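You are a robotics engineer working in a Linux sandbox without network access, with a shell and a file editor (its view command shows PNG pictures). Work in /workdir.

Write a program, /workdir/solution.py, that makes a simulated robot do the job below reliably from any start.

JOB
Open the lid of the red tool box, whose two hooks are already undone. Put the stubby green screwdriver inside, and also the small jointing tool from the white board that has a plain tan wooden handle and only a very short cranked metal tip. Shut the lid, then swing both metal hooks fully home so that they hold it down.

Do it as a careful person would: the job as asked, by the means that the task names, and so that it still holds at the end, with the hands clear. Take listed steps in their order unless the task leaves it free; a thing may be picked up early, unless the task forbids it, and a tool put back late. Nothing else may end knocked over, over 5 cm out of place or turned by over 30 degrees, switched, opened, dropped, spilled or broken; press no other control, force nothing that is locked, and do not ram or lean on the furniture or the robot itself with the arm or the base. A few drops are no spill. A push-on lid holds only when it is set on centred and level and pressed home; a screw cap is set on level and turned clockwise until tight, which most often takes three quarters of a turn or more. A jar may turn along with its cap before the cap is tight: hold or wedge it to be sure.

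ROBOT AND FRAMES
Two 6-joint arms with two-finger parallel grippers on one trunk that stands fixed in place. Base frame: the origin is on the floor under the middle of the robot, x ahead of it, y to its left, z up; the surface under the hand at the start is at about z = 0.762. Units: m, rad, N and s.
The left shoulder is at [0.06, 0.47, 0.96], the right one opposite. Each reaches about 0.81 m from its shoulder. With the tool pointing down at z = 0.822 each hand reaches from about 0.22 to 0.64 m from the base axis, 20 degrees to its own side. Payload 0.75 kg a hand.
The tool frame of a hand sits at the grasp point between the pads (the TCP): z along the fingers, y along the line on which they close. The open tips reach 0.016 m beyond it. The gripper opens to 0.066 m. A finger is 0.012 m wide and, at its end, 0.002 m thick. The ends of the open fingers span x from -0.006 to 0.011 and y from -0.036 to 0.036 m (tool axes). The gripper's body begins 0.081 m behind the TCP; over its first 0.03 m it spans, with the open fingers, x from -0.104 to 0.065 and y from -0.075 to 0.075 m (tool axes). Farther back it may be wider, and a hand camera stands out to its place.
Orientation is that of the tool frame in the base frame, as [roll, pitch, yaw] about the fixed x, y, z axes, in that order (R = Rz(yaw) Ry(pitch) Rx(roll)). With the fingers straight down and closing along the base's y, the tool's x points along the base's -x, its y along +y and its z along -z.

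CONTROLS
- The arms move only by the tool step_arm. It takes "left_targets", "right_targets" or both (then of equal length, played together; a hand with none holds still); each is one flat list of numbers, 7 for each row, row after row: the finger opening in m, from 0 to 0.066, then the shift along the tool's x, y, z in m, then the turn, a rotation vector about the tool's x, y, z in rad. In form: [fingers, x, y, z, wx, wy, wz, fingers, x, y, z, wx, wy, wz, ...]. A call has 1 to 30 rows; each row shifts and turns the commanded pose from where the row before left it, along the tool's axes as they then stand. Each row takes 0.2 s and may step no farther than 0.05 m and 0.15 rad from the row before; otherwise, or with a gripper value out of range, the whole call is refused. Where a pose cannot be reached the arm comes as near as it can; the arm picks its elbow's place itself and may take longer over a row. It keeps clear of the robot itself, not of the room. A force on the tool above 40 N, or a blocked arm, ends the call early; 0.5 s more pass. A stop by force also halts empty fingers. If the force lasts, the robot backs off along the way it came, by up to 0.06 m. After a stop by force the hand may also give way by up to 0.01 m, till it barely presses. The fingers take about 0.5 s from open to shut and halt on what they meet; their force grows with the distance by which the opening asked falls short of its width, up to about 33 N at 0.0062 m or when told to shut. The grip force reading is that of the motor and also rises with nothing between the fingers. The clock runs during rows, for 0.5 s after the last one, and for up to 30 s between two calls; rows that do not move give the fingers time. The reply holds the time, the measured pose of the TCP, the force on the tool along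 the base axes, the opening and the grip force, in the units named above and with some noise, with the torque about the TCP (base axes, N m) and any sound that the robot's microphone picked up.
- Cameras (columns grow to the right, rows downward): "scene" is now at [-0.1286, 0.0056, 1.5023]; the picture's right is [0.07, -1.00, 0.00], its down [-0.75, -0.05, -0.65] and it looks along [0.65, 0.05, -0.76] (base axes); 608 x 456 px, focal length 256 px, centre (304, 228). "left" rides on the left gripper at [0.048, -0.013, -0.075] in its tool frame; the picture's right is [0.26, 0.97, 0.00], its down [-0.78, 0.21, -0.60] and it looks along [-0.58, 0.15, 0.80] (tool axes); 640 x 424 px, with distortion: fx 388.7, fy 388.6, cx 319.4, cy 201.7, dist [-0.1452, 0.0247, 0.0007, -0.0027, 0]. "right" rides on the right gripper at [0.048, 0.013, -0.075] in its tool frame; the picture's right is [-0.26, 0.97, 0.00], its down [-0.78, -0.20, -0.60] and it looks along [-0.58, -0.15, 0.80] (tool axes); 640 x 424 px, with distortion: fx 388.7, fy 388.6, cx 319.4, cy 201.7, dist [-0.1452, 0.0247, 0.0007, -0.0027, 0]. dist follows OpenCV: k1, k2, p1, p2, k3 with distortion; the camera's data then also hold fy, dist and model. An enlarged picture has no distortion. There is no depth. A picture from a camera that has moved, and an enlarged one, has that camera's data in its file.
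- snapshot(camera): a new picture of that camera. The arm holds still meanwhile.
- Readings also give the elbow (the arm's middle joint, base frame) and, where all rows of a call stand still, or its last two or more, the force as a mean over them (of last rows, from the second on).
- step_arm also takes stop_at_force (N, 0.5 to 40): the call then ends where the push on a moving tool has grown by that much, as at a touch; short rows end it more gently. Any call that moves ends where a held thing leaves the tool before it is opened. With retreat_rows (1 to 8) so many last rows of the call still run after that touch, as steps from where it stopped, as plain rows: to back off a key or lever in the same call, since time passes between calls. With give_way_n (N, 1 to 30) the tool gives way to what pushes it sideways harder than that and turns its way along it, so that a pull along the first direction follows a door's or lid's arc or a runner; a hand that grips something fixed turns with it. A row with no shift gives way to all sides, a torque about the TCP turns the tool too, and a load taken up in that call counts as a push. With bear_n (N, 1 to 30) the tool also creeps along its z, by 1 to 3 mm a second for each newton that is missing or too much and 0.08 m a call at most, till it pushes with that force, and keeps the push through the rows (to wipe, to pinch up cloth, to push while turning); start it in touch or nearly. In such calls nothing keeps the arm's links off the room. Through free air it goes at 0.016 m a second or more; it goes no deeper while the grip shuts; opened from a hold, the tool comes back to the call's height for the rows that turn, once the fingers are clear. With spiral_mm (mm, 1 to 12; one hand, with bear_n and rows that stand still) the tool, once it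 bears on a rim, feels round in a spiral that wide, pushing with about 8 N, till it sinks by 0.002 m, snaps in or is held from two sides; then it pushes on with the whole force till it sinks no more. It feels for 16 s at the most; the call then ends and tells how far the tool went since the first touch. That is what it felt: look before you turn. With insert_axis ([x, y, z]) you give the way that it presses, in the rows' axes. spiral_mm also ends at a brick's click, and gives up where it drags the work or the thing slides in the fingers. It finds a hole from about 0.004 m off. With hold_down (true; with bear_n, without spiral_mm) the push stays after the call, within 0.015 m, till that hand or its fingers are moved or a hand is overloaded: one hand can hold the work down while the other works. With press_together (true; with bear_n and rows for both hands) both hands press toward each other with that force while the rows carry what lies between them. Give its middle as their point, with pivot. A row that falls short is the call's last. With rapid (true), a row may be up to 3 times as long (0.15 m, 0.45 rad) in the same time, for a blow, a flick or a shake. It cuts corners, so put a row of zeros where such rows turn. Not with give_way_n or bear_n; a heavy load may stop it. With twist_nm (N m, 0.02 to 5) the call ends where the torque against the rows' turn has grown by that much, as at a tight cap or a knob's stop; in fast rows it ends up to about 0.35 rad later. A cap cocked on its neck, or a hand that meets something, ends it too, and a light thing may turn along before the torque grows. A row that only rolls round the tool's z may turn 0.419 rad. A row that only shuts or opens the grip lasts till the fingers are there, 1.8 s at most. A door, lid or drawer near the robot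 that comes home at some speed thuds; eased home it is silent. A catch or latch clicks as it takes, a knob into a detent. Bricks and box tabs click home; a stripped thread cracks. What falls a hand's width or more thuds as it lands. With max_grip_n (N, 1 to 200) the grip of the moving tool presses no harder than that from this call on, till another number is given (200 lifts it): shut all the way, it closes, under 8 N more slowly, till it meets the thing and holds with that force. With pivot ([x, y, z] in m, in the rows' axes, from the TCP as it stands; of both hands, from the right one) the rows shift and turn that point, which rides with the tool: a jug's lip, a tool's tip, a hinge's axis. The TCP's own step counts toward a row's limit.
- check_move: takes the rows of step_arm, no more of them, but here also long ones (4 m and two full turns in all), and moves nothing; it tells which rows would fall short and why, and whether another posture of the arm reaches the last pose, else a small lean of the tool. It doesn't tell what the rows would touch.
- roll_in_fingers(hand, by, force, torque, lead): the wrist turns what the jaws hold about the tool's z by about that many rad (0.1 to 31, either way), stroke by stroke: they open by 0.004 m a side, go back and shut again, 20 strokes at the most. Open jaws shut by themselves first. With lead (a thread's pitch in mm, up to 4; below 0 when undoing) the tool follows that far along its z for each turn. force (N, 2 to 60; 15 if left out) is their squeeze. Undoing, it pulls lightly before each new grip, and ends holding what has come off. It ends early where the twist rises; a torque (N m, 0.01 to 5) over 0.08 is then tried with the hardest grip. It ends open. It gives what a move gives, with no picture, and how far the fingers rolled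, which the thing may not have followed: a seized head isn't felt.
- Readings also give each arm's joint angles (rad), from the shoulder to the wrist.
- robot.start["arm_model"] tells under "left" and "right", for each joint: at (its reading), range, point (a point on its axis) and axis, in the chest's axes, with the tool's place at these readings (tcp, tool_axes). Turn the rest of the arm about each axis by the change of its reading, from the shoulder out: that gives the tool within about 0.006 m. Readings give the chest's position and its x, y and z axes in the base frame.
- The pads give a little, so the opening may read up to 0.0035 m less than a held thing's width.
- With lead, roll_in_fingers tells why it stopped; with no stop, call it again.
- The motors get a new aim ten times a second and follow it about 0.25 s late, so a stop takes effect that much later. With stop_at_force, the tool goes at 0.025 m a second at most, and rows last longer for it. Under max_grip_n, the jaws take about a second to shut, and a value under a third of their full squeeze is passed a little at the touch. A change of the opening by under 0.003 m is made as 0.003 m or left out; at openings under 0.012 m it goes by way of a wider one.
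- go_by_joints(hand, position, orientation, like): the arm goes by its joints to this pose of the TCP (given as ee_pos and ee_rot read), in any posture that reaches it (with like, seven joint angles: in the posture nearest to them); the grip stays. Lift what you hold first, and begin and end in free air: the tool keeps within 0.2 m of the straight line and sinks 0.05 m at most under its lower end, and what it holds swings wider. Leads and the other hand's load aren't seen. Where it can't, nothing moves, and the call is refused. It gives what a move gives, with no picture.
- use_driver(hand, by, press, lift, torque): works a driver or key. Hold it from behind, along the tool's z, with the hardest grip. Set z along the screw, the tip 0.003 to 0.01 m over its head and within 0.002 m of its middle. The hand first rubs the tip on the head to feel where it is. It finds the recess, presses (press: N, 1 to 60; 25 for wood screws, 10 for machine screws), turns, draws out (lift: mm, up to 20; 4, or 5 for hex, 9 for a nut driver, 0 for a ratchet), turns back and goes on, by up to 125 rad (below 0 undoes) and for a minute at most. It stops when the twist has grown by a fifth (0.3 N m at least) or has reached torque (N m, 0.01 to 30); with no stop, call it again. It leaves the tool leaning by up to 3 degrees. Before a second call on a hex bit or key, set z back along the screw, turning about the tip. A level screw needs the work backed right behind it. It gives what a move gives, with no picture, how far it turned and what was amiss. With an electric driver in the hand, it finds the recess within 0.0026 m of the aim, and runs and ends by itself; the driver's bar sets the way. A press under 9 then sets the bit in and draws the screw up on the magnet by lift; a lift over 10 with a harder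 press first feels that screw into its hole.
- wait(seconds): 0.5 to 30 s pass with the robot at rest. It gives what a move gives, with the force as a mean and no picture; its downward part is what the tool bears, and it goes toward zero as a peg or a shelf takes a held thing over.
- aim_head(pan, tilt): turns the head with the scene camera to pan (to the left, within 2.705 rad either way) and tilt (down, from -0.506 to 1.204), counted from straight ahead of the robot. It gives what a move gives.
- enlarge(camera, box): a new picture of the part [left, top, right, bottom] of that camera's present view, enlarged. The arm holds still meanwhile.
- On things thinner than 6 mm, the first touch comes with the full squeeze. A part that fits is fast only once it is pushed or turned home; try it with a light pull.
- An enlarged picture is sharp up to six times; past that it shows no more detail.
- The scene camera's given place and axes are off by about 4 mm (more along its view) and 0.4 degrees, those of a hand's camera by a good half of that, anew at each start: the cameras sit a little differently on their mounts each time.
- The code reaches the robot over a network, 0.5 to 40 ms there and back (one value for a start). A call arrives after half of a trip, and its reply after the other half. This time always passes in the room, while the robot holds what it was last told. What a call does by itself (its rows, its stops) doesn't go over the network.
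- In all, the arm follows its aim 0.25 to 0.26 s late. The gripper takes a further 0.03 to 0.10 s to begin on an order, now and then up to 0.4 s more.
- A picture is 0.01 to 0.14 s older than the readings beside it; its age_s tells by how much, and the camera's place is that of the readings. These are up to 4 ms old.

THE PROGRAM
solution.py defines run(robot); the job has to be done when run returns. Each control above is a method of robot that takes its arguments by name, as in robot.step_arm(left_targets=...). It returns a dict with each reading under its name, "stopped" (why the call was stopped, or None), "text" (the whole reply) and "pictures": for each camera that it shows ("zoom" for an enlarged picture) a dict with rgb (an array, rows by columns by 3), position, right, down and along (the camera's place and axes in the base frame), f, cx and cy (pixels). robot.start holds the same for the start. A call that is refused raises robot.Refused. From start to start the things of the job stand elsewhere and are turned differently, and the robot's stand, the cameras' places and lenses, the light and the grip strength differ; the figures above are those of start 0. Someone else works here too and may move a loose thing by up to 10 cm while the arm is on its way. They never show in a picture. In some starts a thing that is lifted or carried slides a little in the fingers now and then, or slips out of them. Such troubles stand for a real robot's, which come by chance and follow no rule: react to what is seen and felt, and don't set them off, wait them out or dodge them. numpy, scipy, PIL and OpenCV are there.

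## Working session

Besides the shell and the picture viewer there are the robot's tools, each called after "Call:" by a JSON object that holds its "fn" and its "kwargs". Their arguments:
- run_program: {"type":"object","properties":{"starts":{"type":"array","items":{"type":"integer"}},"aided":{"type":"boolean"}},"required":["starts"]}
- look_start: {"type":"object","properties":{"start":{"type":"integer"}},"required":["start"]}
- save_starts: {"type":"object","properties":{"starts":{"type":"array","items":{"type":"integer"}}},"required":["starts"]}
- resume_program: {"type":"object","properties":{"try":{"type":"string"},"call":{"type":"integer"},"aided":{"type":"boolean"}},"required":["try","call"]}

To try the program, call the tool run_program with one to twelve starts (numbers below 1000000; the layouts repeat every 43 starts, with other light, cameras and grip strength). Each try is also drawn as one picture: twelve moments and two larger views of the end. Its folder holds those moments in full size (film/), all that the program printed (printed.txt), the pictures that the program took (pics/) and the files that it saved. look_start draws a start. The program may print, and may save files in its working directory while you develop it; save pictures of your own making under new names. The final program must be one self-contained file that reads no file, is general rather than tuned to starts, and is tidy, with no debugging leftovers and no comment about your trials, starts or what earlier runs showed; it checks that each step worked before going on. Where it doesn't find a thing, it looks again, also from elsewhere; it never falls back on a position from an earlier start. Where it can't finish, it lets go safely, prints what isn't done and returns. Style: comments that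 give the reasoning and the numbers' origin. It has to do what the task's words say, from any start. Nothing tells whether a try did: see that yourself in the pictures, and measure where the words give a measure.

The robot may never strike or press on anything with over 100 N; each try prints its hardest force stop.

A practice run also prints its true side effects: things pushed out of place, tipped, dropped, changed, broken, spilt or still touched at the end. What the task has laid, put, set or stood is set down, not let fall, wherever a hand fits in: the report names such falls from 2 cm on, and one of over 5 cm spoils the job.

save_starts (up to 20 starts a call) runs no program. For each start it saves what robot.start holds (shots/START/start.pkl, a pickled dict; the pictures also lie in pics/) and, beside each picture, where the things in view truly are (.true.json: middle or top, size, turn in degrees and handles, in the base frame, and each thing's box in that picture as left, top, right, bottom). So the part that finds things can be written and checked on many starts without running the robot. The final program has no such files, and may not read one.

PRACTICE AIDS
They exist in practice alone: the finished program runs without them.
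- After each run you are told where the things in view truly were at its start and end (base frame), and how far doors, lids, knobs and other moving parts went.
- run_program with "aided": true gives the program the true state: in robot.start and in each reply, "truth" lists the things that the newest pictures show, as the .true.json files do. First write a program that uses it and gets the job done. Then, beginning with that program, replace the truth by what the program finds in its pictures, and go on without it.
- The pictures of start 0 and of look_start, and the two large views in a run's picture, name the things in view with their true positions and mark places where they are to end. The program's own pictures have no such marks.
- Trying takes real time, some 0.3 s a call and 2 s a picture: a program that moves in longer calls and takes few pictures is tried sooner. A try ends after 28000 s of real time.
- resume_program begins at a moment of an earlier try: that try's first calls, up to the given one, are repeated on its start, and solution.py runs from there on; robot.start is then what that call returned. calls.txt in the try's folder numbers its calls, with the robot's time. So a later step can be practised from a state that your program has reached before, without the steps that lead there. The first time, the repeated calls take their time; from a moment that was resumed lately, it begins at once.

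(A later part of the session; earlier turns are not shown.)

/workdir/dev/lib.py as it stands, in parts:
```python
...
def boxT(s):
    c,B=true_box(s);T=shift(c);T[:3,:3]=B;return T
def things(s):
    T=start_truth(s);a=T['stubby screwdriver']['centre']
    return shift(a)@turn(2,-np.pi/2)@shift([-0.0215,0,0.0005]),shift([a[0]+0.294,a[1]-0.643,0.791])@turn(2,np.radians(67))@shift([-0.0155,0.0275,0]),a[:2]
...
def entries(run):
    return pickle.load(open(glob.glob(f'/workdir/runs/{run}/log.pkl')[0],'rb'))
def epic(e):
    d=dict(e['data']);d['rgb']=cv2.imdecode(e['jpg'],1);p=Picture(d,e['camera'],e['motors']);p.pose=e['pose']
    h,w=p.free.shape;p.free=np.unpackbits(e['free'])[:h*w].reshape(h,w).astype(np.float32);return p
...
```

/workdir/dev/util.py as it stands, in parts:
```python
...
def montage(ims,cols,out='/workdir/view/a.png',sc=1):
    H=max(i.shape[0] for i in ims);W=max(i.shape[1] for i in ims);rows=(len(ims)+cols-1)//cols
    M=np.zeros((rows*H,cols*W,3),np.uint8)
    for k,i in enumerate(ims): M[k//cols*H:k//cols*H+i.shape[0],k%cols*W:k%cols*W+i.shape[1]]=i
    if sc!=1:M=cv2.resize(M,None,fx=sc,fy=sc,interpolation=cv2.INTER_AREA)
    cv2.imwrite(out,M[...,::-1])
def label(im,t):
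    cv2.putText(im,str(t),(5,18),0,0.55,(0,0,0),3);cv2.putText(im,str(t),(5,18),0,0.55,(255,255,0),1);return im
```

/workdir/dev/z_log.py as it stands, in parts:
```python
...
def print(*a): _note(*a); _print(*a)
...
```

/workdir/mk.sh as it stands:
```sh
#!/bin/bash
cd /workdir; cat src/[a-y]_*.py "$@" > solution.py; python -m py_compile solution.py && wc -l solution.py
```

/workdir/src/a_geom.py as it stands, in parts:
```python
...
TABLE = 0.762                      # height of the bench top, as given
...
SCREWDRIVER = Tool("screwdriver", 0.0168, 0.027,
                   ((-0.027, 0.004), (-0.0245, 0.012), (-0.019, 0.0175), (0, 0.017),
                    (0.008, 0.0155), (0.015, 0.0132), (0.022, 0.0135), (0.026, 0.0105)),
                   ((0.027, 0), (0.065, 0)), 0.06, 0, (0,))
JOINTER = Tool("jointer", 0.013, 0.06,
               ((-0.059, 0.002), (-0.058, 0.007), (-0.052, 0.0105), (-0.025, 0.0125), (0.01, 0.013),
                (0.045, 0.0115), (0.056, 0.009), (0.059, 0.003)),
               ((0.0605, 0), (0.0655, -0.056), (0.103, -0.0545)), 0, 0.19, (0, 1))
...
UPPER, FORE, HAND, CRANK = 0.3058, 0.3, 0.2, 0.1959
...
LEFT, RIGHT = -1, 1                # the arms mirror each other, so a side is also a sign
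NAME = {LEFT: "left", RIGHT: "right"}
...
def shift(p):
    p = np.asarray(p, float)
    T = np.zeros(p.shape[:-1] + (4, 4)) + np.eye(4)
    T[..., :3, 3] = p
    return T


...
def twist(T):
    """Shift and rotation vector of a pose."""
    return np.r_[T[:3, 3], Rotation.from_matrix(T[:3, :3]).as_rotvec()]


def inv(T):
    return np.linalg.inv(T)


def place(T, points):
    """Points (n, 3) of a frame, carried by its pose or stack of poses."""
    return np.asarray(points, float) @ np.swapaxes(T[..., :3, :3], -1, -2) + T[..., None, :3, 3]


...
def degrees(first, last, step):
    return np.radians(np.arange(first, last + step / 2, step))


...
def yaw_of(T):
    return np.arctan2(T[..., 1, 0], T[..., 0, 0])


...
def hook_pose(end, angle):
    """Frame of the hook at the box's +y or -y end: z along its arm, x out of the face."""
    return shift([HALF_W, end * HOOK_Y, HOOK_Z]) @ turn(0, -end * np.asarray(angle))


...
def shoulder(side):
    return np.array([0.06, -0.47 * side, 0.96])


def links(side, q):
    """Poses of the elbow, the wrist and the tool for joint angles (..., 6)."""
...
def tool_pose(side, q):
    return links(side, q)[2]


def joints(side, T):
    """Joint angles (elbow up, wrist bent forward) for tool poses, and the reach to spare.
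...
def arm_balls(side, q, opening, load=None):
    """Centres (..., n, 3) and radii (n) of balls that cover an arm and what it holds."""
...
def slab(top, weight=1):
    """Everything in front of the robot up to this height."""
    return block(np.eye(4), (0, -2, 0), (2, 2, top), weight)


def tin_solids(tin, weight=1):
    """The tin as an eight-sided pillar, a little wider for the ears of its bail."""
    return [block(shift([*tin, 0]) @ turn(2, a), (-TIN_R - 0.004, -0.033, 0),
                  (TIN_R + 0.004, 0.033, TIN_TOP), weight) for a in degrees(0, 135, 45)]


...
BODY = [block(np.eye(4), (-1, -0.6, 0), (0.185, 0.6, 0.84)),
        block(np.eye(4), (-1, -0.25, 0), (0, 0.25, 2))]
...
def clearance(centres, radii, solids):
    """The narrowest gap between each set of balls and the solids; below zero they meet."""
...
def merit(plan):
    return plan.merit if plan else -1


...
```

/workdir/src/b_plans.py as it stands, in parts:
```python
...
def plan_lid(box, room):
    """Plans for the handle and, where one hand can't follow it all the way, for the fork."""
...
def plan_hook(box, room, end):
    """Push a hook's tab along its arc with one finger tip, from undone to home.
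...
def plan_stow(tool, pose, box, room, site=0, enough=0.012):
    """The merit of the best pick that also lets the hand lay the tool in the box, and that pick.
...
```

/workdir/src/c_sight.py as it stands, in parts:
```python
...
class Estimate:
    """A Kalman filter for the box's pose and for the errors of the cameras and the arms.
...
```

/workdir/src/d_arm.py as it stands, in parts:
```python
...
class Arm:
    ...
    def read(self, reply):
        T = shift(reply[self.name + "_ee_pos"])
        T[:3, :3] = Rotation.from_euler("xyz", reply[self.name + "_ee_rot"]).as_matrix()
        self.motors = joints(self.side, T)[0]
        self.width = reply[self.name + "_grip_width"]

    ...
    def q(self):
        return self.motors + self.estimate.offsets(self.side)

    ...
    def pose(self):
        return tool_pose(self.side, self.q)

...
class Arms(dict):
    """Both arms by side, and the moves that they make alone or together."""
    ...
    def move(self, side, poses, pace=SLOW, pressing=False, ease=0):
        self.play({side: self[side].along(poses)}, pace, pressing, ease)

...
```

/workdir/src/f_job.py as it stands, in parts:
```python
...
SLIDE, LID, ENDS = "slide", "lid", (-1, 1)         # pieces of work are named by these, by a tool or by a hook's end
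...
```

```bash
cd /workdir/dev; cat > t3.py <<'E'
from lib import *
for s in range(int(sys.argv[1]),43,2):
    box=boxT(s);sd,jt,tin=things(s)
    room=lambda w=1:BODY+tin_solids(tin,w)+[slab(TABLE,w)]
    r=[plan_lid(box,room())[0],plan_stow(SCREWDRIVER,sd,box,room(3),0,0.008)[0],plan_stow(JOINTER,jt,box,room(3),0,0.008)[0]]+[merit(plan_hook(box,room(),e)) for e in ENDS]
    r=np.round(np.array(r)*1000).clip(-99)
    print('%2d'%s,box[:2,3].round(3),'%4.0f'%np.degrees(yaw_of(box)),'tin',tin,r,'*' if r.min()<5 else '',flush=True)
E
export OMP_NUM_THREADS=1; (python t3.py 0 > /tmp/a0 & python t3.py 1 > /tmp/a1; wait); sort -n /tmp/a0 /tmp/a1
```

```text
 0 [0.407 0.034]  -17 tin [0.38, 0.41] [  8. -99.  16.  18. -99.] *
 1 [ 0.354 -0.129]   -0 tin [0.38, 0.21] [15. 13. 18. 18.  9.] 
 2 [0.449 0.042] -179 tin [0.38, 0.41] [ 6. 18. 16. 13. 13.] 
 3 [ 0.38  -0.142] -174 tin [0.38, 0.26] [10. 11. 17. 17. 14.] 
 4 [ 0.388 -0.139]  -21 tin [0.38, 0.21] [ 15. -16.  18.  18. -99.] *
 5 [ 0.358 -0.041]  163 tin [0.38, 0.31] [ 9. 18. 16.  9. 14.] 
 6 [ 0.415 -0.211]   37 tin [0.43, 0.16] [ 18.   4.   2. -99. -99.] *
 7 [ 0.378 -0.105]  175 tin [0.38, 0.31] [10. 15. 17. 16.  9.] 
 8 [ 0.377 -0.083]  178 tin [0.38, 0.31] [14. 16. 17. 16. 11.] 
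 9 [ 0.356 -0.088]  174 tin [0.38, 0.31] [14. 17. 17. 16.  8.] 
10 [0.376 0.058]  -39 tin [0.38, 0.36] [ 10. -99.  17.  18. -99.] *
11 [0.384 0.049] -168 tin [0.38, 0.41] [12. 18. 17. 16. 17.] 
12 [ 0.407 -0.103]  155 tin [0.38, 0.31] [11.  9. 16. 17. 18.] 
13 [ 0.443 -0.073]   -5 tin [0.38, 0.31] [  8.  11.  17.  15. -99.] *
14 [ 0.325 -0.052] -179 tin [0.38, 0.31] [19. 18. 17. 13.  9.] 
15 [ 0.404 -0.068]   13 tin [0.38, 0.31] [ 8. 15.  5. -9. 17.] *
16 [ 0.393 -0.154] -151 tin [0.38, 0.26] [13. 11. 17. 17. 18.] 
17 [ 0.387 -0.084]  172 tin [0.38, 0.31] [11. 16. 17. 13. 11.] 
18 [ 0.436 -0.023] -178 tin [0.38, 0.31] [ 6. 17. 17. 16. 16.] 
19 [ 0.373 -0.114]  174 tin [0.38, 0.31] [ 8. 13. 17. 16.  8.] 
20 [ 0.446 -0.123]   13 tin [0.48, 0.21] [  9.  10.   2. -99. -99.] *
21 [ 0.412 -0.232]  -21 tin [0.38, 0.11] [ 10. -99.  17.  18. -99.] *
22 [ 0.365 -0.04 ]  161 tin [0.38, 0.31] [11. 18. 16.  9. 15.] 
23 [ 0.366 -0.136]  -21 tin [0.38, 0.21] [ 17.   4.  18.  18. -99.] *
24 [ 0.411 -0.056] -163 tin [0.38, 0.26] [15. 17. 17. 18. 18.] 
25 [ 0.445 -0.15 ]  -10 tin [0.38, 0.21] [  9.  -4.  18.  16. -99.] *
26 [ 0.434 -0.039]  178 tin [0.38, 0.31] [ 8. 17. 17. 13. 13.] 
27 [ 0.406 -0.111] -169 tin [0.38, 0.26] [14. 12. 17. 17. 18.] 
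28 [ 0.391 -0.041]  170 tin [0.38, 0.31] [13. 17. 17. 13. 16.] 
29 [ 0.407 -0.062]    8 tin [0.38, 0.31] [19. 15. 14.  4. 16.] *
30 [ 0.32 -0.05] -179 tin [0.38, 0.26] [20. 18. 17. 13.  8.] 
31 [0.416 0.043]  175 tin [0.38, 0.41] [13. 18. 17. 13. 16.] 
32 [ 0.345 -0.066] -164 tin [0.38, 0.31] [11. 18. 17. 13. 18.] 
33 [ 0.361 -0.089] -157 tin [0.38, 0.31] [ 9. 17. 17. 11. 18.] 
34 [ 0.365 -0.082]   22 tin [0.38, 0.26] [  9.  15.   7. -99.   6.] *
35 [ 0.419 -0.084]   11 tin [0.38, 0.31] [ 8. 13.  6. -8. 15.] *
36 [0.36  0.052]  -17 tin [0.38, 0.41] [21.  8. 14. 18.  2.] *
37 [0.358 0.018]  164 tin [0.38, 0.36] [15. 18. 17.  9. 14.] 
38 [ 0.373 -0.072] -179 tin [0.38, 0.26] [16. 17. 17. 17. 13.] 
39 [ 0.413 -0.161]   20 tin [0.38, 0.26] [ 14.  10.   9. -99.  15.] *
40 [ 0.417 -0.069]   -9 tin [0.38, 0.31] [ 19.  11.  17.  17. -99.] *
41 [0.39  0.016] -169 tin [0.38, 0.41] [15. 18. 17. 17. 17.] 
42 [ 0.347 -0.074]  174 tin [0.38, 0.31] [18. 17. 17. 16. 10.] 
```

```bash
cd /workdir/dev; cat > v6.py <<'E'
from lib import *
ims=[]
for run,calls in (('019_start99',(35,39,41,45,46,47)),('019_start106',(206,222,209,210,211))):
    for e in entries(run):
        if e['call'] in calls: ims.append(label(epic(e).rgb.copy(),run[-3:]+' '+str(e['call'])))
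montage(ims[:6],2)
print(len(ims))
montage(ims[6:],2,out='/workdir/view/b.png')
E
OMP_NUM_THREADS=1 python v6.py
```

```text
7
```

View /workdir/view/a.png

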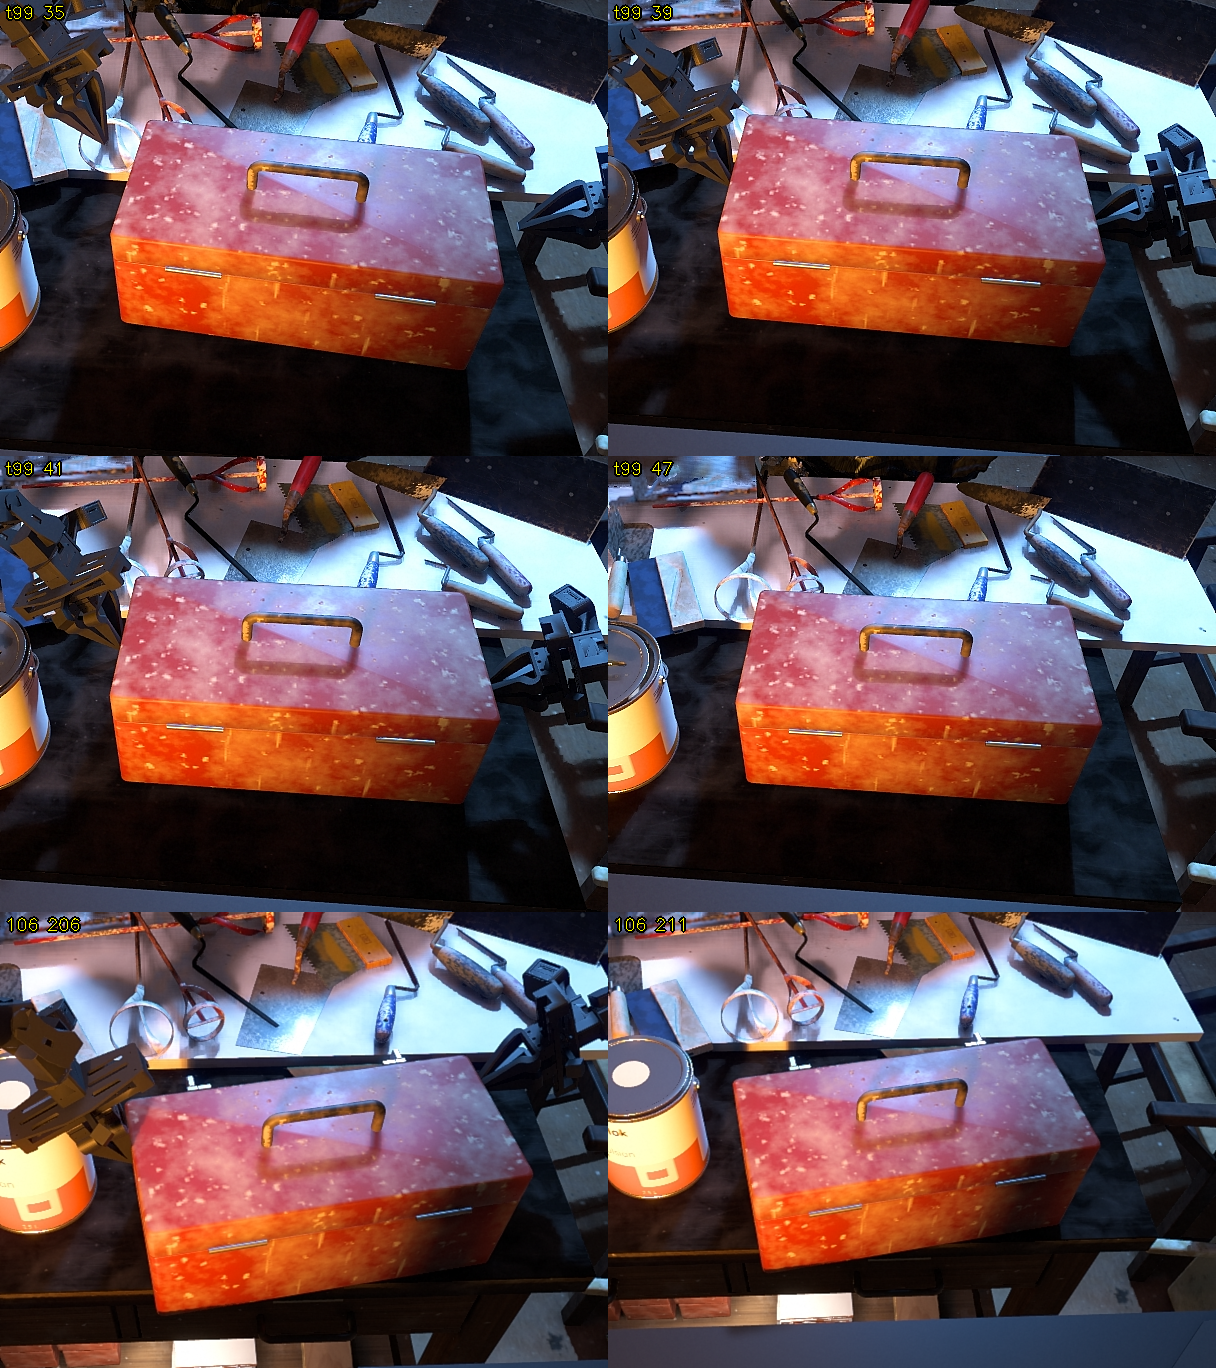

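```bash
cd /workdir/dev; cat > t4.py <<'E'
from lib import *
import lib
cap={}
def spy(paths,cost,openings,scenes,*a,**k): cap.update(paths=paths,cost=cost,openings=openings,scenes=scenes);return None
lib.best_plan=spy
for s,end in [(13,1),(40,1),(0,1),(4,1),(10,1),(21,1),(23,1),(25,1),(36,1),(20,1),(20,-1),(6,1),(6,-1),(34,-1),(39,-1),(15,-1),(35,-1),(29,-1)]:
    box=boxT(s);sd,jt,tin=things(s)
    plan_hook(box,BODY+tin_solids(tin)+[slab(TABLE)],end)
    side=LEFT if end>0 else RIGHT
    P=cap['paths'];q,sp=joints(side,P)
    far=np.linalg.norm(P[...,:3,3]-HAND*P[...,:3,2]-shoulder(side),axis=-1).max(1)
    ok=sp.min(1)>-0.015;idx=np.where(ok)[0]
    g=np.min([clearance(*arm_balls(side,q[idx,k],0.05),cap['scenes'][k]) for k in range(6)],0) if len(idx) else np.zeros(0)
    t=place(box@hook_pose(end,0),[[0.02,end*0.016,0.052]])[0]
    line='%d %d tab %s nearest wrist %.3f n %d'%(s,end,t,far.min(),len(idx))
    if len(idx):
        m=np.minimum(g,sp.min(1)[idx]);i=idx[m.argmax()]
        line+=' best gap %.0f spare %.0f far %.3f dir %s cost %.0f'%(g[m.argmax()]*1000,sp[i].min()*1000,far[i],P[i,-1,:3,2].round(2),cap['cost'][i]*1000)
    print(line)
E
OMP_NUM_THREADS=1 python t4.py
```

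```text
13 1 tab [0.569 0.042 0.906] nearest wrist 0.464 n 2243 best gap -1 spare 0 far 0.577 dir [-0.12 -0.93 -0.34] cost 18
40 1 tab [0.551 0.037 0.906] nearest wrist 0.458 n 2393 best gap -1 spare 2 far 0.577 dir [-0.18 -0.92 -0.34] cost 18
0 1 tab [0.554 0.121 0.906] nearest wrist 0.443 n 3174 best gap -5 spare -2 far 0.589 dir [-0.28 -0.82 -0.5 ] cost 19
4 1 tab [ 0.541 -0.063  0.906] nearest wrist 0.531 n 831 best gap -15 spare -9 far 0.596 dir [-0.1  -0.94 -0.33] cost 6
10 1 tab [0.545 0.084 0.906] nearest wrist 0.503 n 2057 best gap -14 spare 2 far 0.580 dir [ 0.19 -0.15 -0.97] cost 22
21 1 tab [ 0.564 -0.155  0.906] nearest wrist 0.609 n 0
23 1 tab [ 0.519 -0.06   0.906] nearest wrist 0.513 n 1171 best gap -14 spare -14 far 0.601 dir [-0.24 -0.91 -0.34] cost 4
25 1 tab [ 0.58  -0.046  0.906] nearest wrist 0.532 n 816 best gap -15 spare -9 far 0.589 dir [ 0.08 -0.94 -0.33] cost 18
36 1 tab [0.507 0.138 0.906] nearest wrist 0.396 n 4283 best gap 2 spare 6 far 0.581 dir [-0.42 -0.76 -0.49] cost 19
20 1 tab [0.53  0.025 0.906] nearest wrist 0.431 n 2970 best gap -10 spare 5 far 0.582 dir [ 0.21 -0.46 -0.86] cost 4
20 -1 tab [ 0.586 -0.221  0.906] nearest wrist 0.440 n 3465 best gap -5 spare -8 far 0.595 dir [-0.2   0.74 -0.64] cost 22
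6 1 tab [ 0.431 -0.041  0.906] nearest wrist 0.417 n 4299 best gap -1 spare 21 far 0.566 dir [ 0.16 -0.5  -0.85] cost 3
6 -1 tab [ 0.583 -0.243  0.906] nearest wrist 0.436 n 2432 best gap -6 spare -7 far 0.594 dir [ 0.18 -0.29 -0.94] cost 15
34 -1 tab [ 0.519 -0.155  0.906] nearest wrist 0.416 n 4026 best gap -1 spare 5 far 0.582 dir [-0.36  0.79 -0.5 ] cost 21
39 -1 tab [ 0.564 -0.24   0.906] nearest wrist 0.434 n 3636 best gap -7 spare -7 far 0.594 dir [ 0.08 -0.33 -0.94] cost 13
15 -1 tab [ 0.545 -0.164  0.906] nearest wrist 0.412 n 3972 best gap -1 spare 14 far 0.566 dir [-0.25  0.91 -0.34] cost 18
35 -1 tab [ 0.555 -0.187  0.906] nearest wrist 0.409 n 4006 best gap -1 spare 17 far 0.560 dir [-0.19  0.84 -0.5 ] cost 21
29 -1 tab [ 0.539 -0.171  0.906] nearest wrist 0.390 n 4384 best gap 6 spare 10 far 0.569 dir [-0.3   0.89 -0.34] cost 5
```

```bash
cd /workdir; sed -n 50,66p runs/019_start99/calls.txt | tr '\n' ';'; cat > dev/z_exp.py <<'E'


np.set_printoptions(precision=1, suppress=True, linewidth=160)
note = lambda *a: None
def run(robot):
    robot.start['pictures'] = {n: robot.snapshot(camera=n)['pictures'][n] for n in ('left', 'right')}
    est = Estimate(); arms = Arms(robot, est)
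    def tell(w, r):
        b = [t for t in r.get('truth', []) if t['name'] == 'tool box']; l = [t for t in r.get('truth', []) if t['name'] == 'tool box lid']
        print(w, *[np.array(r[h + k]) * (1000 if 'pos' in k else 1) for h in ('left', 'right') for k in ('_ee_pos', '_force')], b and (b[0]['centre'], b[0]['yaw'], b[0].get('tilt')), l and l[0]['now'], r.get('stopped') or '')
    tell('start', robot.start); print([t for t in robot.start['truth'] if t['name'] == 'tool box'])
    for s, a in arms.items(): print(a.pose[:3, :3].T * 10, np.linalg.norm(links(s, a.q)[1][:3, 3] - shoulder(s)))
    def rows(move, n):
        out = {}
        for s, a in arms.items():
            T = tool_pose(s, a.motors); m = move(s) if callable(move) else move
            out[NAME[s] + '_targets'] = [float(v) for _ in range(n) for v in [0, *twist(inv(T) @ m @ T) / n]]
        return out
    def go(w, move, n, **k):
        r = robot.step_arm(**rows(move, n), **k)
        for a in arms.values(): a.read(r)
        tell(w, r); return r
    for i in range(9):
        if go('x-', shift([-0.005, 0, 0]), 2, bear_n=10, press_together=True)['stopped']: break
    for i in range(5): go('out', lambda s: shift([0, -s * 0.004, 0]), 2)
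E
./mk.sh dev/z_exp.py
```

```text
50 122.7 s step_arm;51 123.4 s step_arm;52 127.6 s step_arm;53 127.6 s enlarge;54 129.8 s step_arm;55 132.4 s step_arm;56 133.7 s step_arm;57 133.7 s enlarge;58 135.1 s step_arm;59 135.1 s enlarge;60 136.6 s step_arm;61 136.6 s enlarge;62 137.8 s step_arm;63 139.3 s step_arm;64 143.7 s step_arm;65 147.1 s step_arm;66 147.1 s enlarge;1968 solution.py
```

Call:
{"fn": "resume_program", "kwargs": {"try": "019_start99", "call": 55, "aided": true}}

```text
start 99: the program ran to its end; ended at 145 s after 16 calls; force stops 1, the hardest at 40 N; side effects: tool box was pushed out of place; emulsion/cap came off; tool box is still touched; emulsion is still touched; tool box lid is still touched; picture: runs/020_start99/film.png
truly, at the start (base frame, m): tool box lid middle [0.443, -0.073, 0.915], turned to -0.0 degrees (shut 0.0, open 105.0); stubby screwdriver middle [0.38, 0.31, 0.939], turned -90.0 degrees; tool box middle [0.443, -0.073, 0.822], turned 85.0 degrees; short jointer middle [0.674, -0.333, 0.792], turned 67.0 degrees; lid middle [0.38, 0.31, 0.921], turned -90.0 degrees; emulsion tin middle [0.38, 0.31, 0.84], turned -90.0 degrees
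truly, at the end (base frame, m): tool box lid middle [0.392, -0.064, 0.92], turned to 2.7 degrees (shut 0.0, open 105.0); stubby screwdriver middle [0.37, 0.318, 0.939], turned -90.0 degrees; tool box middle [0.394, -0.064, 0.822], turned 89.0 degrees; short jointer middle [0.674, -0.333, 0.792], turned 67.0 degrees; lid middle [0.37, 0.318, 0.921], turned -90.0 degrees; emulsion tin middle [0.375, 0.312, 0.84], turned -92.0 degrees; filling spatula middle [0.646, 0.318, 0.788], turned 113.0 degrees; flat jointer middle [0.772, -0.193, 0.793], turned 6.0 degrees; filler paddle middle [0.834, 0.161, 0.809], turned -160.0 degrees; mortar paddle middle [0.811, 0.191, 0.804], turned -176.0 degrees; pointing jointer middle [0.781, -0.372, 0.792], turned 31.0 degrees; bucket trowel middle [0.772, -0.054, 0.816], turned 161.0 degrees; corner trowel middle [0.703, 0.395, 0.808], turned 9.0 degrees; long jointer middle [0.807, 0.064, 0.81], turned -142.0 degrees
truly, parts that move: tool box lid turns from 0 (shut) to 105 (open) degrees: -0 at the start, -0 to 2.7 on the way, 2.7 at the end; fixings drawer slides from 0 (shut) to 330 (open) mm: 0 at the start, 0 to 0 on the way, 0 at the end
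start [436.8 146.5 902.4] [-18.3  20.2   2.6] [ 430.2 -274.1  894.2] [ -0.6 -13.1   5. ] ([0.427, -0.063, 0.822], 89.0, 0) -0.0 
[{'name': 'tool box', 'centre': [0.427, -0.063, 0.822], 'size': [0.4, 0.19, 0.12], 'yaw': 89.0, 'tilt': 0, 'foot_top_z': [0.762, 0.882]}]
[[-9.5  3.1 -0.2]
 [ 2.7  7.9 -5.5]
 [-1.5 -5.3 -8.3]] 0.4749276596131721
[[-10.    0.1   0.3]
 [  0.3   4.4   9. ]
 [ -0.1   9.   -4.4]] 0.3726027909488231
x- [437.5 146.4 901.5] [10.2  7.5  4.8] [ 426.5 -274.   891.6] [  8.4 -12.3  -0.1] ([0.427, -0.063, 0.822], 89.0, 0) -0.0 
x- [437.1 146.1 898.7] [15.   8.2  4.9] [ 422.2 -273.8  887.1] [ 11.2 -16.1  -2.4] ([0.427, -0.063, 0.822], 89.0, 0) -0.0 
x- [433.8 146.5 893.5] [20.1  7.1  1.8] [ 419.8 -273.5  885.7] [ 16.8 -18.5  -6.9] ([0.426, -0.063, 0.822], 89.0, 0) -0.0 
x- [431.3 146.4 892.3] [22.4  9.   2. ] [ 417.1 -273.   885.7] [ 16.9 -19.6  -7.3] ([0.424, -0.063, 0.822], 89.0, 0) 0.2 
x- [428.1 146.8 892.9] [23.   9.   1.5] [ 412.5 -272.   886. ] [ 16.  -19.2  -5.5] ([0.421, -0.062, 0.822], 89.0, 0) 0.4 
x- [424.4 147.2 892.7] [22.9 11.   1.3] [ 408.1 -271.2  886.2] [ 17.6 -21.7  -4.4] ([0.417, -0.061, 0.822], 89.0, 0) 0.7 
x- [420.9 147.3 892.9] [23.4 10.8  3.7] [ 403.6 -270.7  886.4] [ 17.7 -20.5  -5.6] ([0.413, -0.061, 0.822], 89.0, 0) 0.8 
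x- [416.5 147.9 892.9] [24.5 11.7  2.7] [ 398.9 -270.4  886.5] [ 17.2 -21.   -5.2] ([0.408, -0.06, 0.822], 89.0, 0) 0.9 
x- [413.4 147.8 893.1] [28.6  9.8  1.4] [ 394.1 -270.1  886.8] [ 17.2 -22.3  -5.3] ([0.405, -0.06, 0.822], 88.0, 0) 1.2 
out [410.9 147.7 893.2] [33.   3.8  1.4] [ 393.1 -270.4  886.9] [ 16.8 -16.6  -4.3] ([0.403, -0.06, 0.822], 89.0, 0) 1.2 
out [408.6 147.5 893.2] [30.  -1.5  0.2] [ 391.2 -270.4  886.8] [ 14.8 -10.2  -5.6] ([0.401, -0.061, 0.822], 89.0, 0) 1.3 
out [404.7 147.  893.6] [30.6 -5.5 -0.3] [ 388.5 -271.   887.3] [12.  -5.9 -5. ] ([0.398, -0.061, 0.822], 89.0, 0) 1.7 
out [401.7 145.7 894.5] [28.4 -8.  -0.7] [ 386.2 -271.3  888. ] [12.1 -2.3 -0.6] ([0.396, -0.063, 0.822], 89.0, 0) 2.2 
out [398.  145.3 895. ] [ 30.1 -13.3  -0.6] [ 384.1 -271.9  888.2] [11.8  2.4 -0.1] ([0.394, -0.064, 0.822], 89.0, 0) 2.7
```

```bash
cd /workdir; ls; wc -l src/*.py; cat src/a_geom.py
```

```text
__pycache__
dev
mk.sh
mont.py
n.sh
pics
runs
shots
solution.py
src
start0
tab.py
view
  364 src/a_geom.py
  264 src/b_plans.py
  342 src/c_sight.py
  170 src/d_arm.py
  160 src/e_things.py
  643 src/f_job.py
 1943 total
import itertools
from collections import namedtuple
from contextlib import suppress
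from functools import partial

import cv2
import numpy as np
from scipy.interpolate import interp1d
from scipy.ndimage import maximum_filter1d
from scipy.spatial.transform import Rotation

# ---------------------------------------------------------------- measures (m, rad)
TABLE = 0.762                      # height of the bench top, as given
# The tool box in its own frame: origin under its middle, x toward the hooks, y along the
# hinge, z up.  Measured on enlarged pictures.
HALF_W, HALF_L = 0.095, 0.2
RIM, LID_TOP, WALL = 0.12, 0.162, 0.003
HINGE = np.array([-0.097, 0, RIM])
LID_OPEN = np.radians(105)         # the lid rests on its stop here
BAR_Z, BAR_HALF, BAR_R = 0.194, 0.06, 0.006            # the lid's handle
HOOK_Y, HOOK_Z = 0.11, 0.092       # the hooks' pivots; a hook stands upright when home
HOOK_UNDONE = np.radians(50)       # an undone hook rests on its stop here, leaning outward
PIN_Z = 0.139
# A hook's boss, arm, head and thumb tab, as corners in its frame (y points outward).
HOOK_PARTS = np.array([[(2, -7, -7), (8, 16, 10)], [(2, 6, 10), (8, 16, 52)],
                       [(2, -8, 52), (8, 16, 64)], [(8, 8, 44), (26, 16, 64)]]) / 1000
TIN_R, TIN_TOP = 0.074, 0.923      # the paint tin
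BOARD_TOP = 0.78                   # the white board

# The two tools, each in a frame at the middle of its handle with x toward the tip: the handle's
# radius and half length, its outline as (x, radius), the line of the metal as (x, y), and the
# pitch and roll at which the tool comes to rest.
Tool = namedtuple("Tool", "name radius half outline metal pitch roll overs")
SCREWDRIVER = Tool("screwdriver", 0.0168, 0.027,
                   ((-0.027, 0.004), (-0.0245, 0.012), (-0.019, 0.0175), (0, 0.017),
                    (0.008, 0.0155), (0.015, 0.0132), (0.022, 0.0135), (0.026, 0.0105)),
                   ((0.027, 0), (0.065, 0)), 0.06, 0, (0,))
JOINTER = Tool("jointer", 0.013, 0.06,
               ((-0.059, 0.002), (-0.058, 0.007), (-0.052, 0.0105), (-0.025, 0.0125), (0.01, 0.013),
                (0.045, 0.0115), (0.056, 0.009), (0.059, 0.003)),
               ((0.0605, 0), (0.0655, -0.056), (0.103, -0.0545)), 0, 0.19, (0, 1))
METAL_R = 0.0028
TOOLS = SCREWDRIVER, JOINTER

# The arm's links, from the lengths between the axes in the robot's arm model.
UPPER, FORE, HAND, CRANK = 0.3058, 0.3, 0.2, 0.1959
OPEN = 0.066
TIP = np.array([0.003, 0, 0.016])  # the middle of the shut finger tips, in the tool frame
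X, Y, Z = np.eye(3)
LEFT, RIGHT = -1, 1                # the arms mirror each other, so a side is also a sign
NAME = {LEFT: "left", RIGHT: "right"}


class Trouble(Exception):
    """A step that can't be finished."""


# ---------------------------------------------------------------- poses: 4x4, also in stacks
def unit(v):
    v = np.asarray(v, float)
    return v / np.linalg.norm(v, axis=-1, keepdims=True)


def shift(p):
    p = np.asarray(p, float)
    T = np.zeros(p.shape[:-1] + (4, 4)) + np.eye(4)
    T[..., :3, 3] = p
    return T


def turn(axis, angle):
    """Rotation about the x, y or z axis (0, 1, 2)."""
    angle = np.asarray(angle, float)
    T = np.zeros(angle.shape + (4, 4)) + np.eye(4)
    i, j = (axis + 1) % 3, (axis + 2) % 3
    T[..., i, i] = T[..., j, j] = np.cos(angle)
    T[..., j, i] = np.sin(angle)
    T[..., i, j] = -np.sin(angle)
    return T


def slide(axis, length):
    return shift(np.asarray(length, float)[..., None] * np.eye(3)[axis])


def nudge(v):
    """Pose from a shift and a rotation vector."""
    T = shift(v[:3])
    T[:3, :3] = Rotation.from_rotvec(v[3:]).as_matrix()
    return T


def twist(T):
    """Shift and rotation vector of a pose."""
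    return np.r_[T[:3, 3], Rotation.from_matrix(T[:3, :3]).as_rotvec()]


def inv(T):
    return np.linalg.inv(T)


def place(T, points):
    """Points (n, 3) of a frame, carried by its pose or stack of poses."""
    return np.asarray(points, float) @ np.swapaxes(T[..., :3, :3], -1, -2) + T[..., None, :3, 3]


def grid(*axes):
    """All combinations of the values, one array for each axis."""
    return [a.ravel() for a in np.meshgrid(*axes, indexing="ij")]


def degrees(first, last, step):
    return np.radians(np.arange(first, last + step / 2, step))


def on_bench(x, y, yaw, z=TABLE):
    return shift(np.stack(np.broadcast_arrays(x, y, z), -1)) @ turn(2, yaw)


def yaw_of(T):
    return np.arctan2(T[..., 1, 0], T[..., 0, 0])


def between(first, last, t):
    """The pose at the fraction t of the straight way from one pose to another."""
    return first @ nudge(t * twist(inv(first) @ last))


def apart(a, b):
    """Distance and angle between two poses."""
    v = twist(inv(a) @ b)
    return np.linalg.norm(v[:3]), np.linalg.norm(v[3:])


DOWN = turn(1, np.pi)              # fingers straight down, closing along y


def lid_pose(angle):
    """Carries what belongs to the shut lid to this opening angle, in the box frame."""
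    return shift(HINGE) @ turn(1, -np.asarray(angle)) @ shift(-HINGE)


def lying(tool, states):
    """Poses of a tool at rest, from (x, y, z, yaw, over): a cranked tip may lie to either side."""
    x, y, z, yaw, over = np.moveaxis(states, -1, 0)
    roll = np.where(over, np.pi - tool.roll, tool.roll)
    return on_bench(x, y, yaw, z) @ turn(1, tool.pitch) @ turn(0, roll)


def hook_pose(end, angle):
    """Frame of the hook at the box's +y or -y end: z along its arm, x out of the face."""
    return shift([HALF_W, end * HOOK_Y, HOOK_Z]) @ turn(0, -end * np.asarray(angle))


# ---------------------------------------------------------------- the arms' kinematics
def shoulder(side):
    return np.array([0.06, -0.47 * side, 0.96])


def links(side, q):
    """Poses of the elbow, the wrist and the tool for joint angles (..., 6)."""
    q = np.moveaxis(np.asarray(q, float), -1, 0)
    elbow = shift(shoulder(side)) @ turn(2, side * q[0]) @ turn(1, q[1] + CRANK) @ slide(2, UPPER)
    wrist = elbow @ turn(1, q[2] - CRANK) @ slide(2, FORE)
    tool = wrist @ turn(2, side * q[3]) @ turn(1, q[4]) @ turn(2, side * q[5]) @ slide(2, HAND)
    return elbow, wrist, tool


def tool_pose(side, q):
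    return links(side, q)[2]


def joints(side, T):
    """Joint angles (elbow up, wrist bent forward) for tool poses, and the reach to spare.

    The reach to spare is in metres; what the joints have left to their limits is counted
    in at 0.12 m a radian.  Below zero a pose is not used: a stretched arm reads its own
    friction as a large force, and a straight wrist turns wildly.
    """
    v = T[..., :3, 3] - HAND * T[..., :3, 2] - shoulder(side)
    far = np.linalg.norm(v, axis=-1)
    d = np.clip(far, 0.05, UPPER + FORE - 1e-6)
    heading = np.arctan2(v[..., 1], v[..., 0])
    lean = (np.arctan2(np.hypot(v[..., 0], v[..., 1]), v[..., 2])
            - np.arccos((UPPER ** 2 + d ** 2 - FORE ** 2) / (2 * UPPER * d)))
    bend = np.arccos((d ** 2 - UPPER ** 2 - FORE ** 2) / (2 * UPPER * FORE))
    M = turn(1, -lean - bend) @ turn(2, -heading) @ T
    q = np.stack([side * heading, lean - CRANK, bend + CRANK,
                  side * np.arctan2(M[..., 1, 2], M[..., 0, 2]),
                  np.arccos(np.clip(M[..., 2, 2], -1, 1)),
                  side * np.arctan2(M[..., 2, 1], -M[..., 2, 0])], -1)
    room = np.minimum(q - [-1.5, -1.3, -1, -2.3, 0.2, -2.93], [2.3, 1.17, 2.85, 2.3, 2.1, 2.93] - q)
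    return q, np.minimum(0.587 - far, 0.12 * room.min(-1))


# ---------------------------------------------------------------- keeping clear
def finger_size(z):
    """Thickness and x span of a finger at tool z: a pyramid, as the pictures show it."""
    back = np.minimum(0.016 - z, 0.058)
    return 0.002 + 0.46 * back, -0.003 - 0.32 * back, 0.009 + 0.36 * back


def hand_balls(opening):
    """The gripper as balls (x, y, z, radius), the body's with 4 mm to spare."""
    balls = []
    for z in (0.015, 0.009, 0.001, -0.009, -0.021, -0.035, -0.05, -0.068):
        thick, x0, x1 = finger_size(z)
        r = thick / 2
        balls += [(x, s * (opening / 2 + r), z, r)
                  for x in np.linspace(x0 + 0.8 * r, x1 - 0.8 * r, 3) for s in (-1, 1)]
    balls += [(x, y, -0.097, 0.021)                                   # the rail
              for x in (-0.026, 0, 0.026) for y in np.linspace(-0.064, 0.064, 7)]
    balls += [(0.05, y, -0.08, 0.02) for y in (-0.012, 0.012)]        # the hand camera
    balls += [(x, y, z, 0.022)                                        # the bracket opposite
              for x, z in ((-0.05, -0.115), (-0.07, -0.115), (-0.092, -0.1))
              for y in (-0.01, 0.01)]
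    balls += [(0, 0, z, 0.043) for z in (-0.14, -0.17, -0.2)]         # the wrist
    return np.array(balls)


def arm_balls(side, q, opening, load=None):
    """Centres (..., n, 3) and radii (n) of balls that cover an arm and what it holds."""
    elbow, wrist, tool = links(side, q)
    hand = hand_balls(opening) if load is None else np.r_[hand_balls(opening), load]
    along = np.outer(np.linspace(0, -0.26, 7), Z)
    centres = [place(tool, hand[:, :3]), place(wrist, along), place(elbow, along[:5])]
    return (np.concatenate(centres, -2),
            np.r_[hand[:, 3], [0.047] * 7, 0.068, [0.055] * 4])


def tool_balls(tool, pose):
    """A tool that lies at this pose, as balls."""
    along = np.linspace(-1, 1, 5) * (tool.half - 0.7 * tool.radius)
    balls = [(x, 0, 0, tool.radius) for x in along]
    for a, b in zip(tool.metal, tool.metal[1:]):
        balls += [(x, y, 0, 0.005) for x, y in np.linspace(a, b, 4)]
    balls = np.array(balls)
    return np.c_[place(pose, balls[:, :3]), balls[:, 3]]


def block(T, low, high, weight=1):
    """A solid cuboid between two corners in the frame T.

    A gap to it counts weight times, for things that the fingers are meant to come close to.
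    """
    low, high = np.asarray(low, float), np.asarray(high, float)
    return inv(T @ shift((low + high) / 2)), np.abs(high - low) / 2, weight


def tool_solid(tool, pose):
    balls = tool_balls(tool, np.eye(4))
    return block(pose, (balls[:, :3] - balls[:, 3:]).min(0), (balls[:, :3] + balls[:, 3:]).max(0))


def tray(T, z0, z1):
    """Four walls of the box's outline between two heights."""
    w, l = HALF_W, HALF_L
    return ([block(T, (s * w, -l, z0), (s * (w - WALL), l, z1)) for s in (-1, 1)]
            + [block(T, (-w, s * l, z0), (w, s * (l - WALL), z1)) for s in (-1, 1)])


def box_solids(box, angle, handle=True, hooks=True):
    """The box with its lid at this angle; the part to be worked on can be left out."""
    lid = box @ lid_pose(angle)
    if angle < 0.1:
        solids = [block(box, (-HALF_W, -HALF_L, 0), (HALF_W, HALF_L, LID_TOP))]
    else:
        solids = tray(box, 0, RIM) + tray(lid, RIM, LID_TOP)
        solids.append(block(lid, (-HALF_W, -HALF_L, LID_TOP - WALL), (HALF_W, HALF_L, LID_TOP)))
    if handle:
        solids.append(block(lid, (-BAR_R, -BAR_HALF - BAR_R, LID_TOP),
                            (BAR_R, BAR_HALF + BAR_R, BAR_Z + BAR_R)))
    for end in (-1, 1):
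        solids.append(block(lid @ shift([HALF_W, end * HOOK_Y, PIN_Z]),
                            (0, -0.004, -0.004), (0.012, 0.004, 0.004)))
        if hooks:
            solids.append(block(box, (HALF_W, end * 0.095, 0.075),
                                (HALF_W + 0.026, end * 0.175, RIM + 0.025)))
    return solids


def slab(top, weight=1):
    """Everything in front of the robot up to this height."""
    return block(np.eye(4), (0, -2, 0), (2, 2, top), weight)


def tin_solids(tin, weight=1):
    """The tin as an eight-sided pillar, a little wider for the ears of its bail."""
    return [block(shift([*tin, 0]) @ turn(2, a), (-TIN_R - 0.004, -0.033, 0),
                  (TIN_R + 0.004, 0.033, TIN_TOP), weight) for a in degrees(0, 135, 45)]


# The robot's own deck and the mast of its head.
BODY = [block(np.eye(4), (-1, -0.6, 0), (0.185, 0.6, 0.84)),
        block(np.eye(4), (-1, -0.25, 0), (0, 0.25, 2))]


def arm_solids(side, q):
    """An arm as an obstacle for the other one."""
    elbow, wrist, tool = links(side, q)
    return [block(tool, (-0.025, -0.05, -0.08), (0.03, 0.05, 0.016)),
            block(tool, (-0.115, -0.085, -0.135), (0.075, 0.085, -0.06)),
            block(tool, (-0.045, -0.045, -0.24), (0.045, 0.045, -0.12)),
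            block(wrist, (-0.05, -0.05, -FORE), (0.05, 0.05, 0.04)),
            block(elbow, (-0.06, -0.06, -UPPER), (0.06, 0.06, 0.06))]


def clearance(centres, radii, solids):
    """The narrowest gap between each set of balls and the solids; below zero they meet."""
    gap = np.full(centres.shape[:-2], 1.0)
    flat = centres.reshape(-1, 3).T
    for into, half, weight in solids:
        d = np.abs(into[:3, :3] @ flat + into[:3, 3:]) - half[:, None]
        away = np.sqrt((np.maximum(d, 0) ** 2).sum(0)) + np.minimum(d.max(0), 0)
        gap = np.minimum(gap, weight * (away.reshape(centres.shape[:-1]) - radii).min(-1))
    return gap


Plan = namedtuple("Plan", "merit side opening path")


def best_plans(paths, cost, openings, scenes, sides=(LEFT, RIGHT), load=None, count=1):
    """The best of many tool paths (n, steps, 4, 4), for any of the arms named.

    openings and scenes hold the finger opening and the solids for each step.  A path's merit
    is in metres: its narrowest gap, counted up to 12 mm, and a third of its reach to spare,
    counted up to 30 mm, less its cost.  Paths are checked in the order of the merit that they
    could have at best, so most never need it.
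    """
    plans = []
    for side in sides:
        q, spare = joints(side, paths)
        spare = spare.min(1)
        smooth = np.abs(np.diff(q, axis=1)).max((1, 2), initial=0) < 1.0
        base = np.minimum(np.minimum(spare, 0.03) / 3, spare) - cost
        order = np.argsort(-base)
        order = order[(smooth & (spare > -0.01))[order]]
        for first in range(0, len(order), 100):
            bar = plans[-1].merit if len(plans) == count else -1
            batch = order[first:first + 100]
            gap = np.full(len(batch), 0.012)
            if base[batch[0]] + gap[0] <= bar:
                break
            for step in range(len(scenes)):
                balls = arm_balls(side, q[batch, step], openings[step], load)
                gap = np.minimum(gap, clearance(*balls, scenes[step]))
                alive = (gap > 0.001) & (gap + base[batch] > bar)
                batch, gap = batch[alive], gap[alive]
            plans += [Plan(g + base[i], side, openings[0], paths[i]) for i, g in zip(batch, gap)]
            plans = sorted(plans, key=lambda plan: -plan.merit)[:count]
    return plans


def best_plan(*args, **named):
    return next(iter(best_plans(*args, **named)), None)


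def merit(plan):
    return plan.merit if plan else -1


def chain(*parts):
    """Joins poses (n, 4, 4) and paths (n, steps, 4, 4) into paths."""
    return np.concatenate([p if p.ndim == 4 else p[:, None] for p in parts], 1)
```

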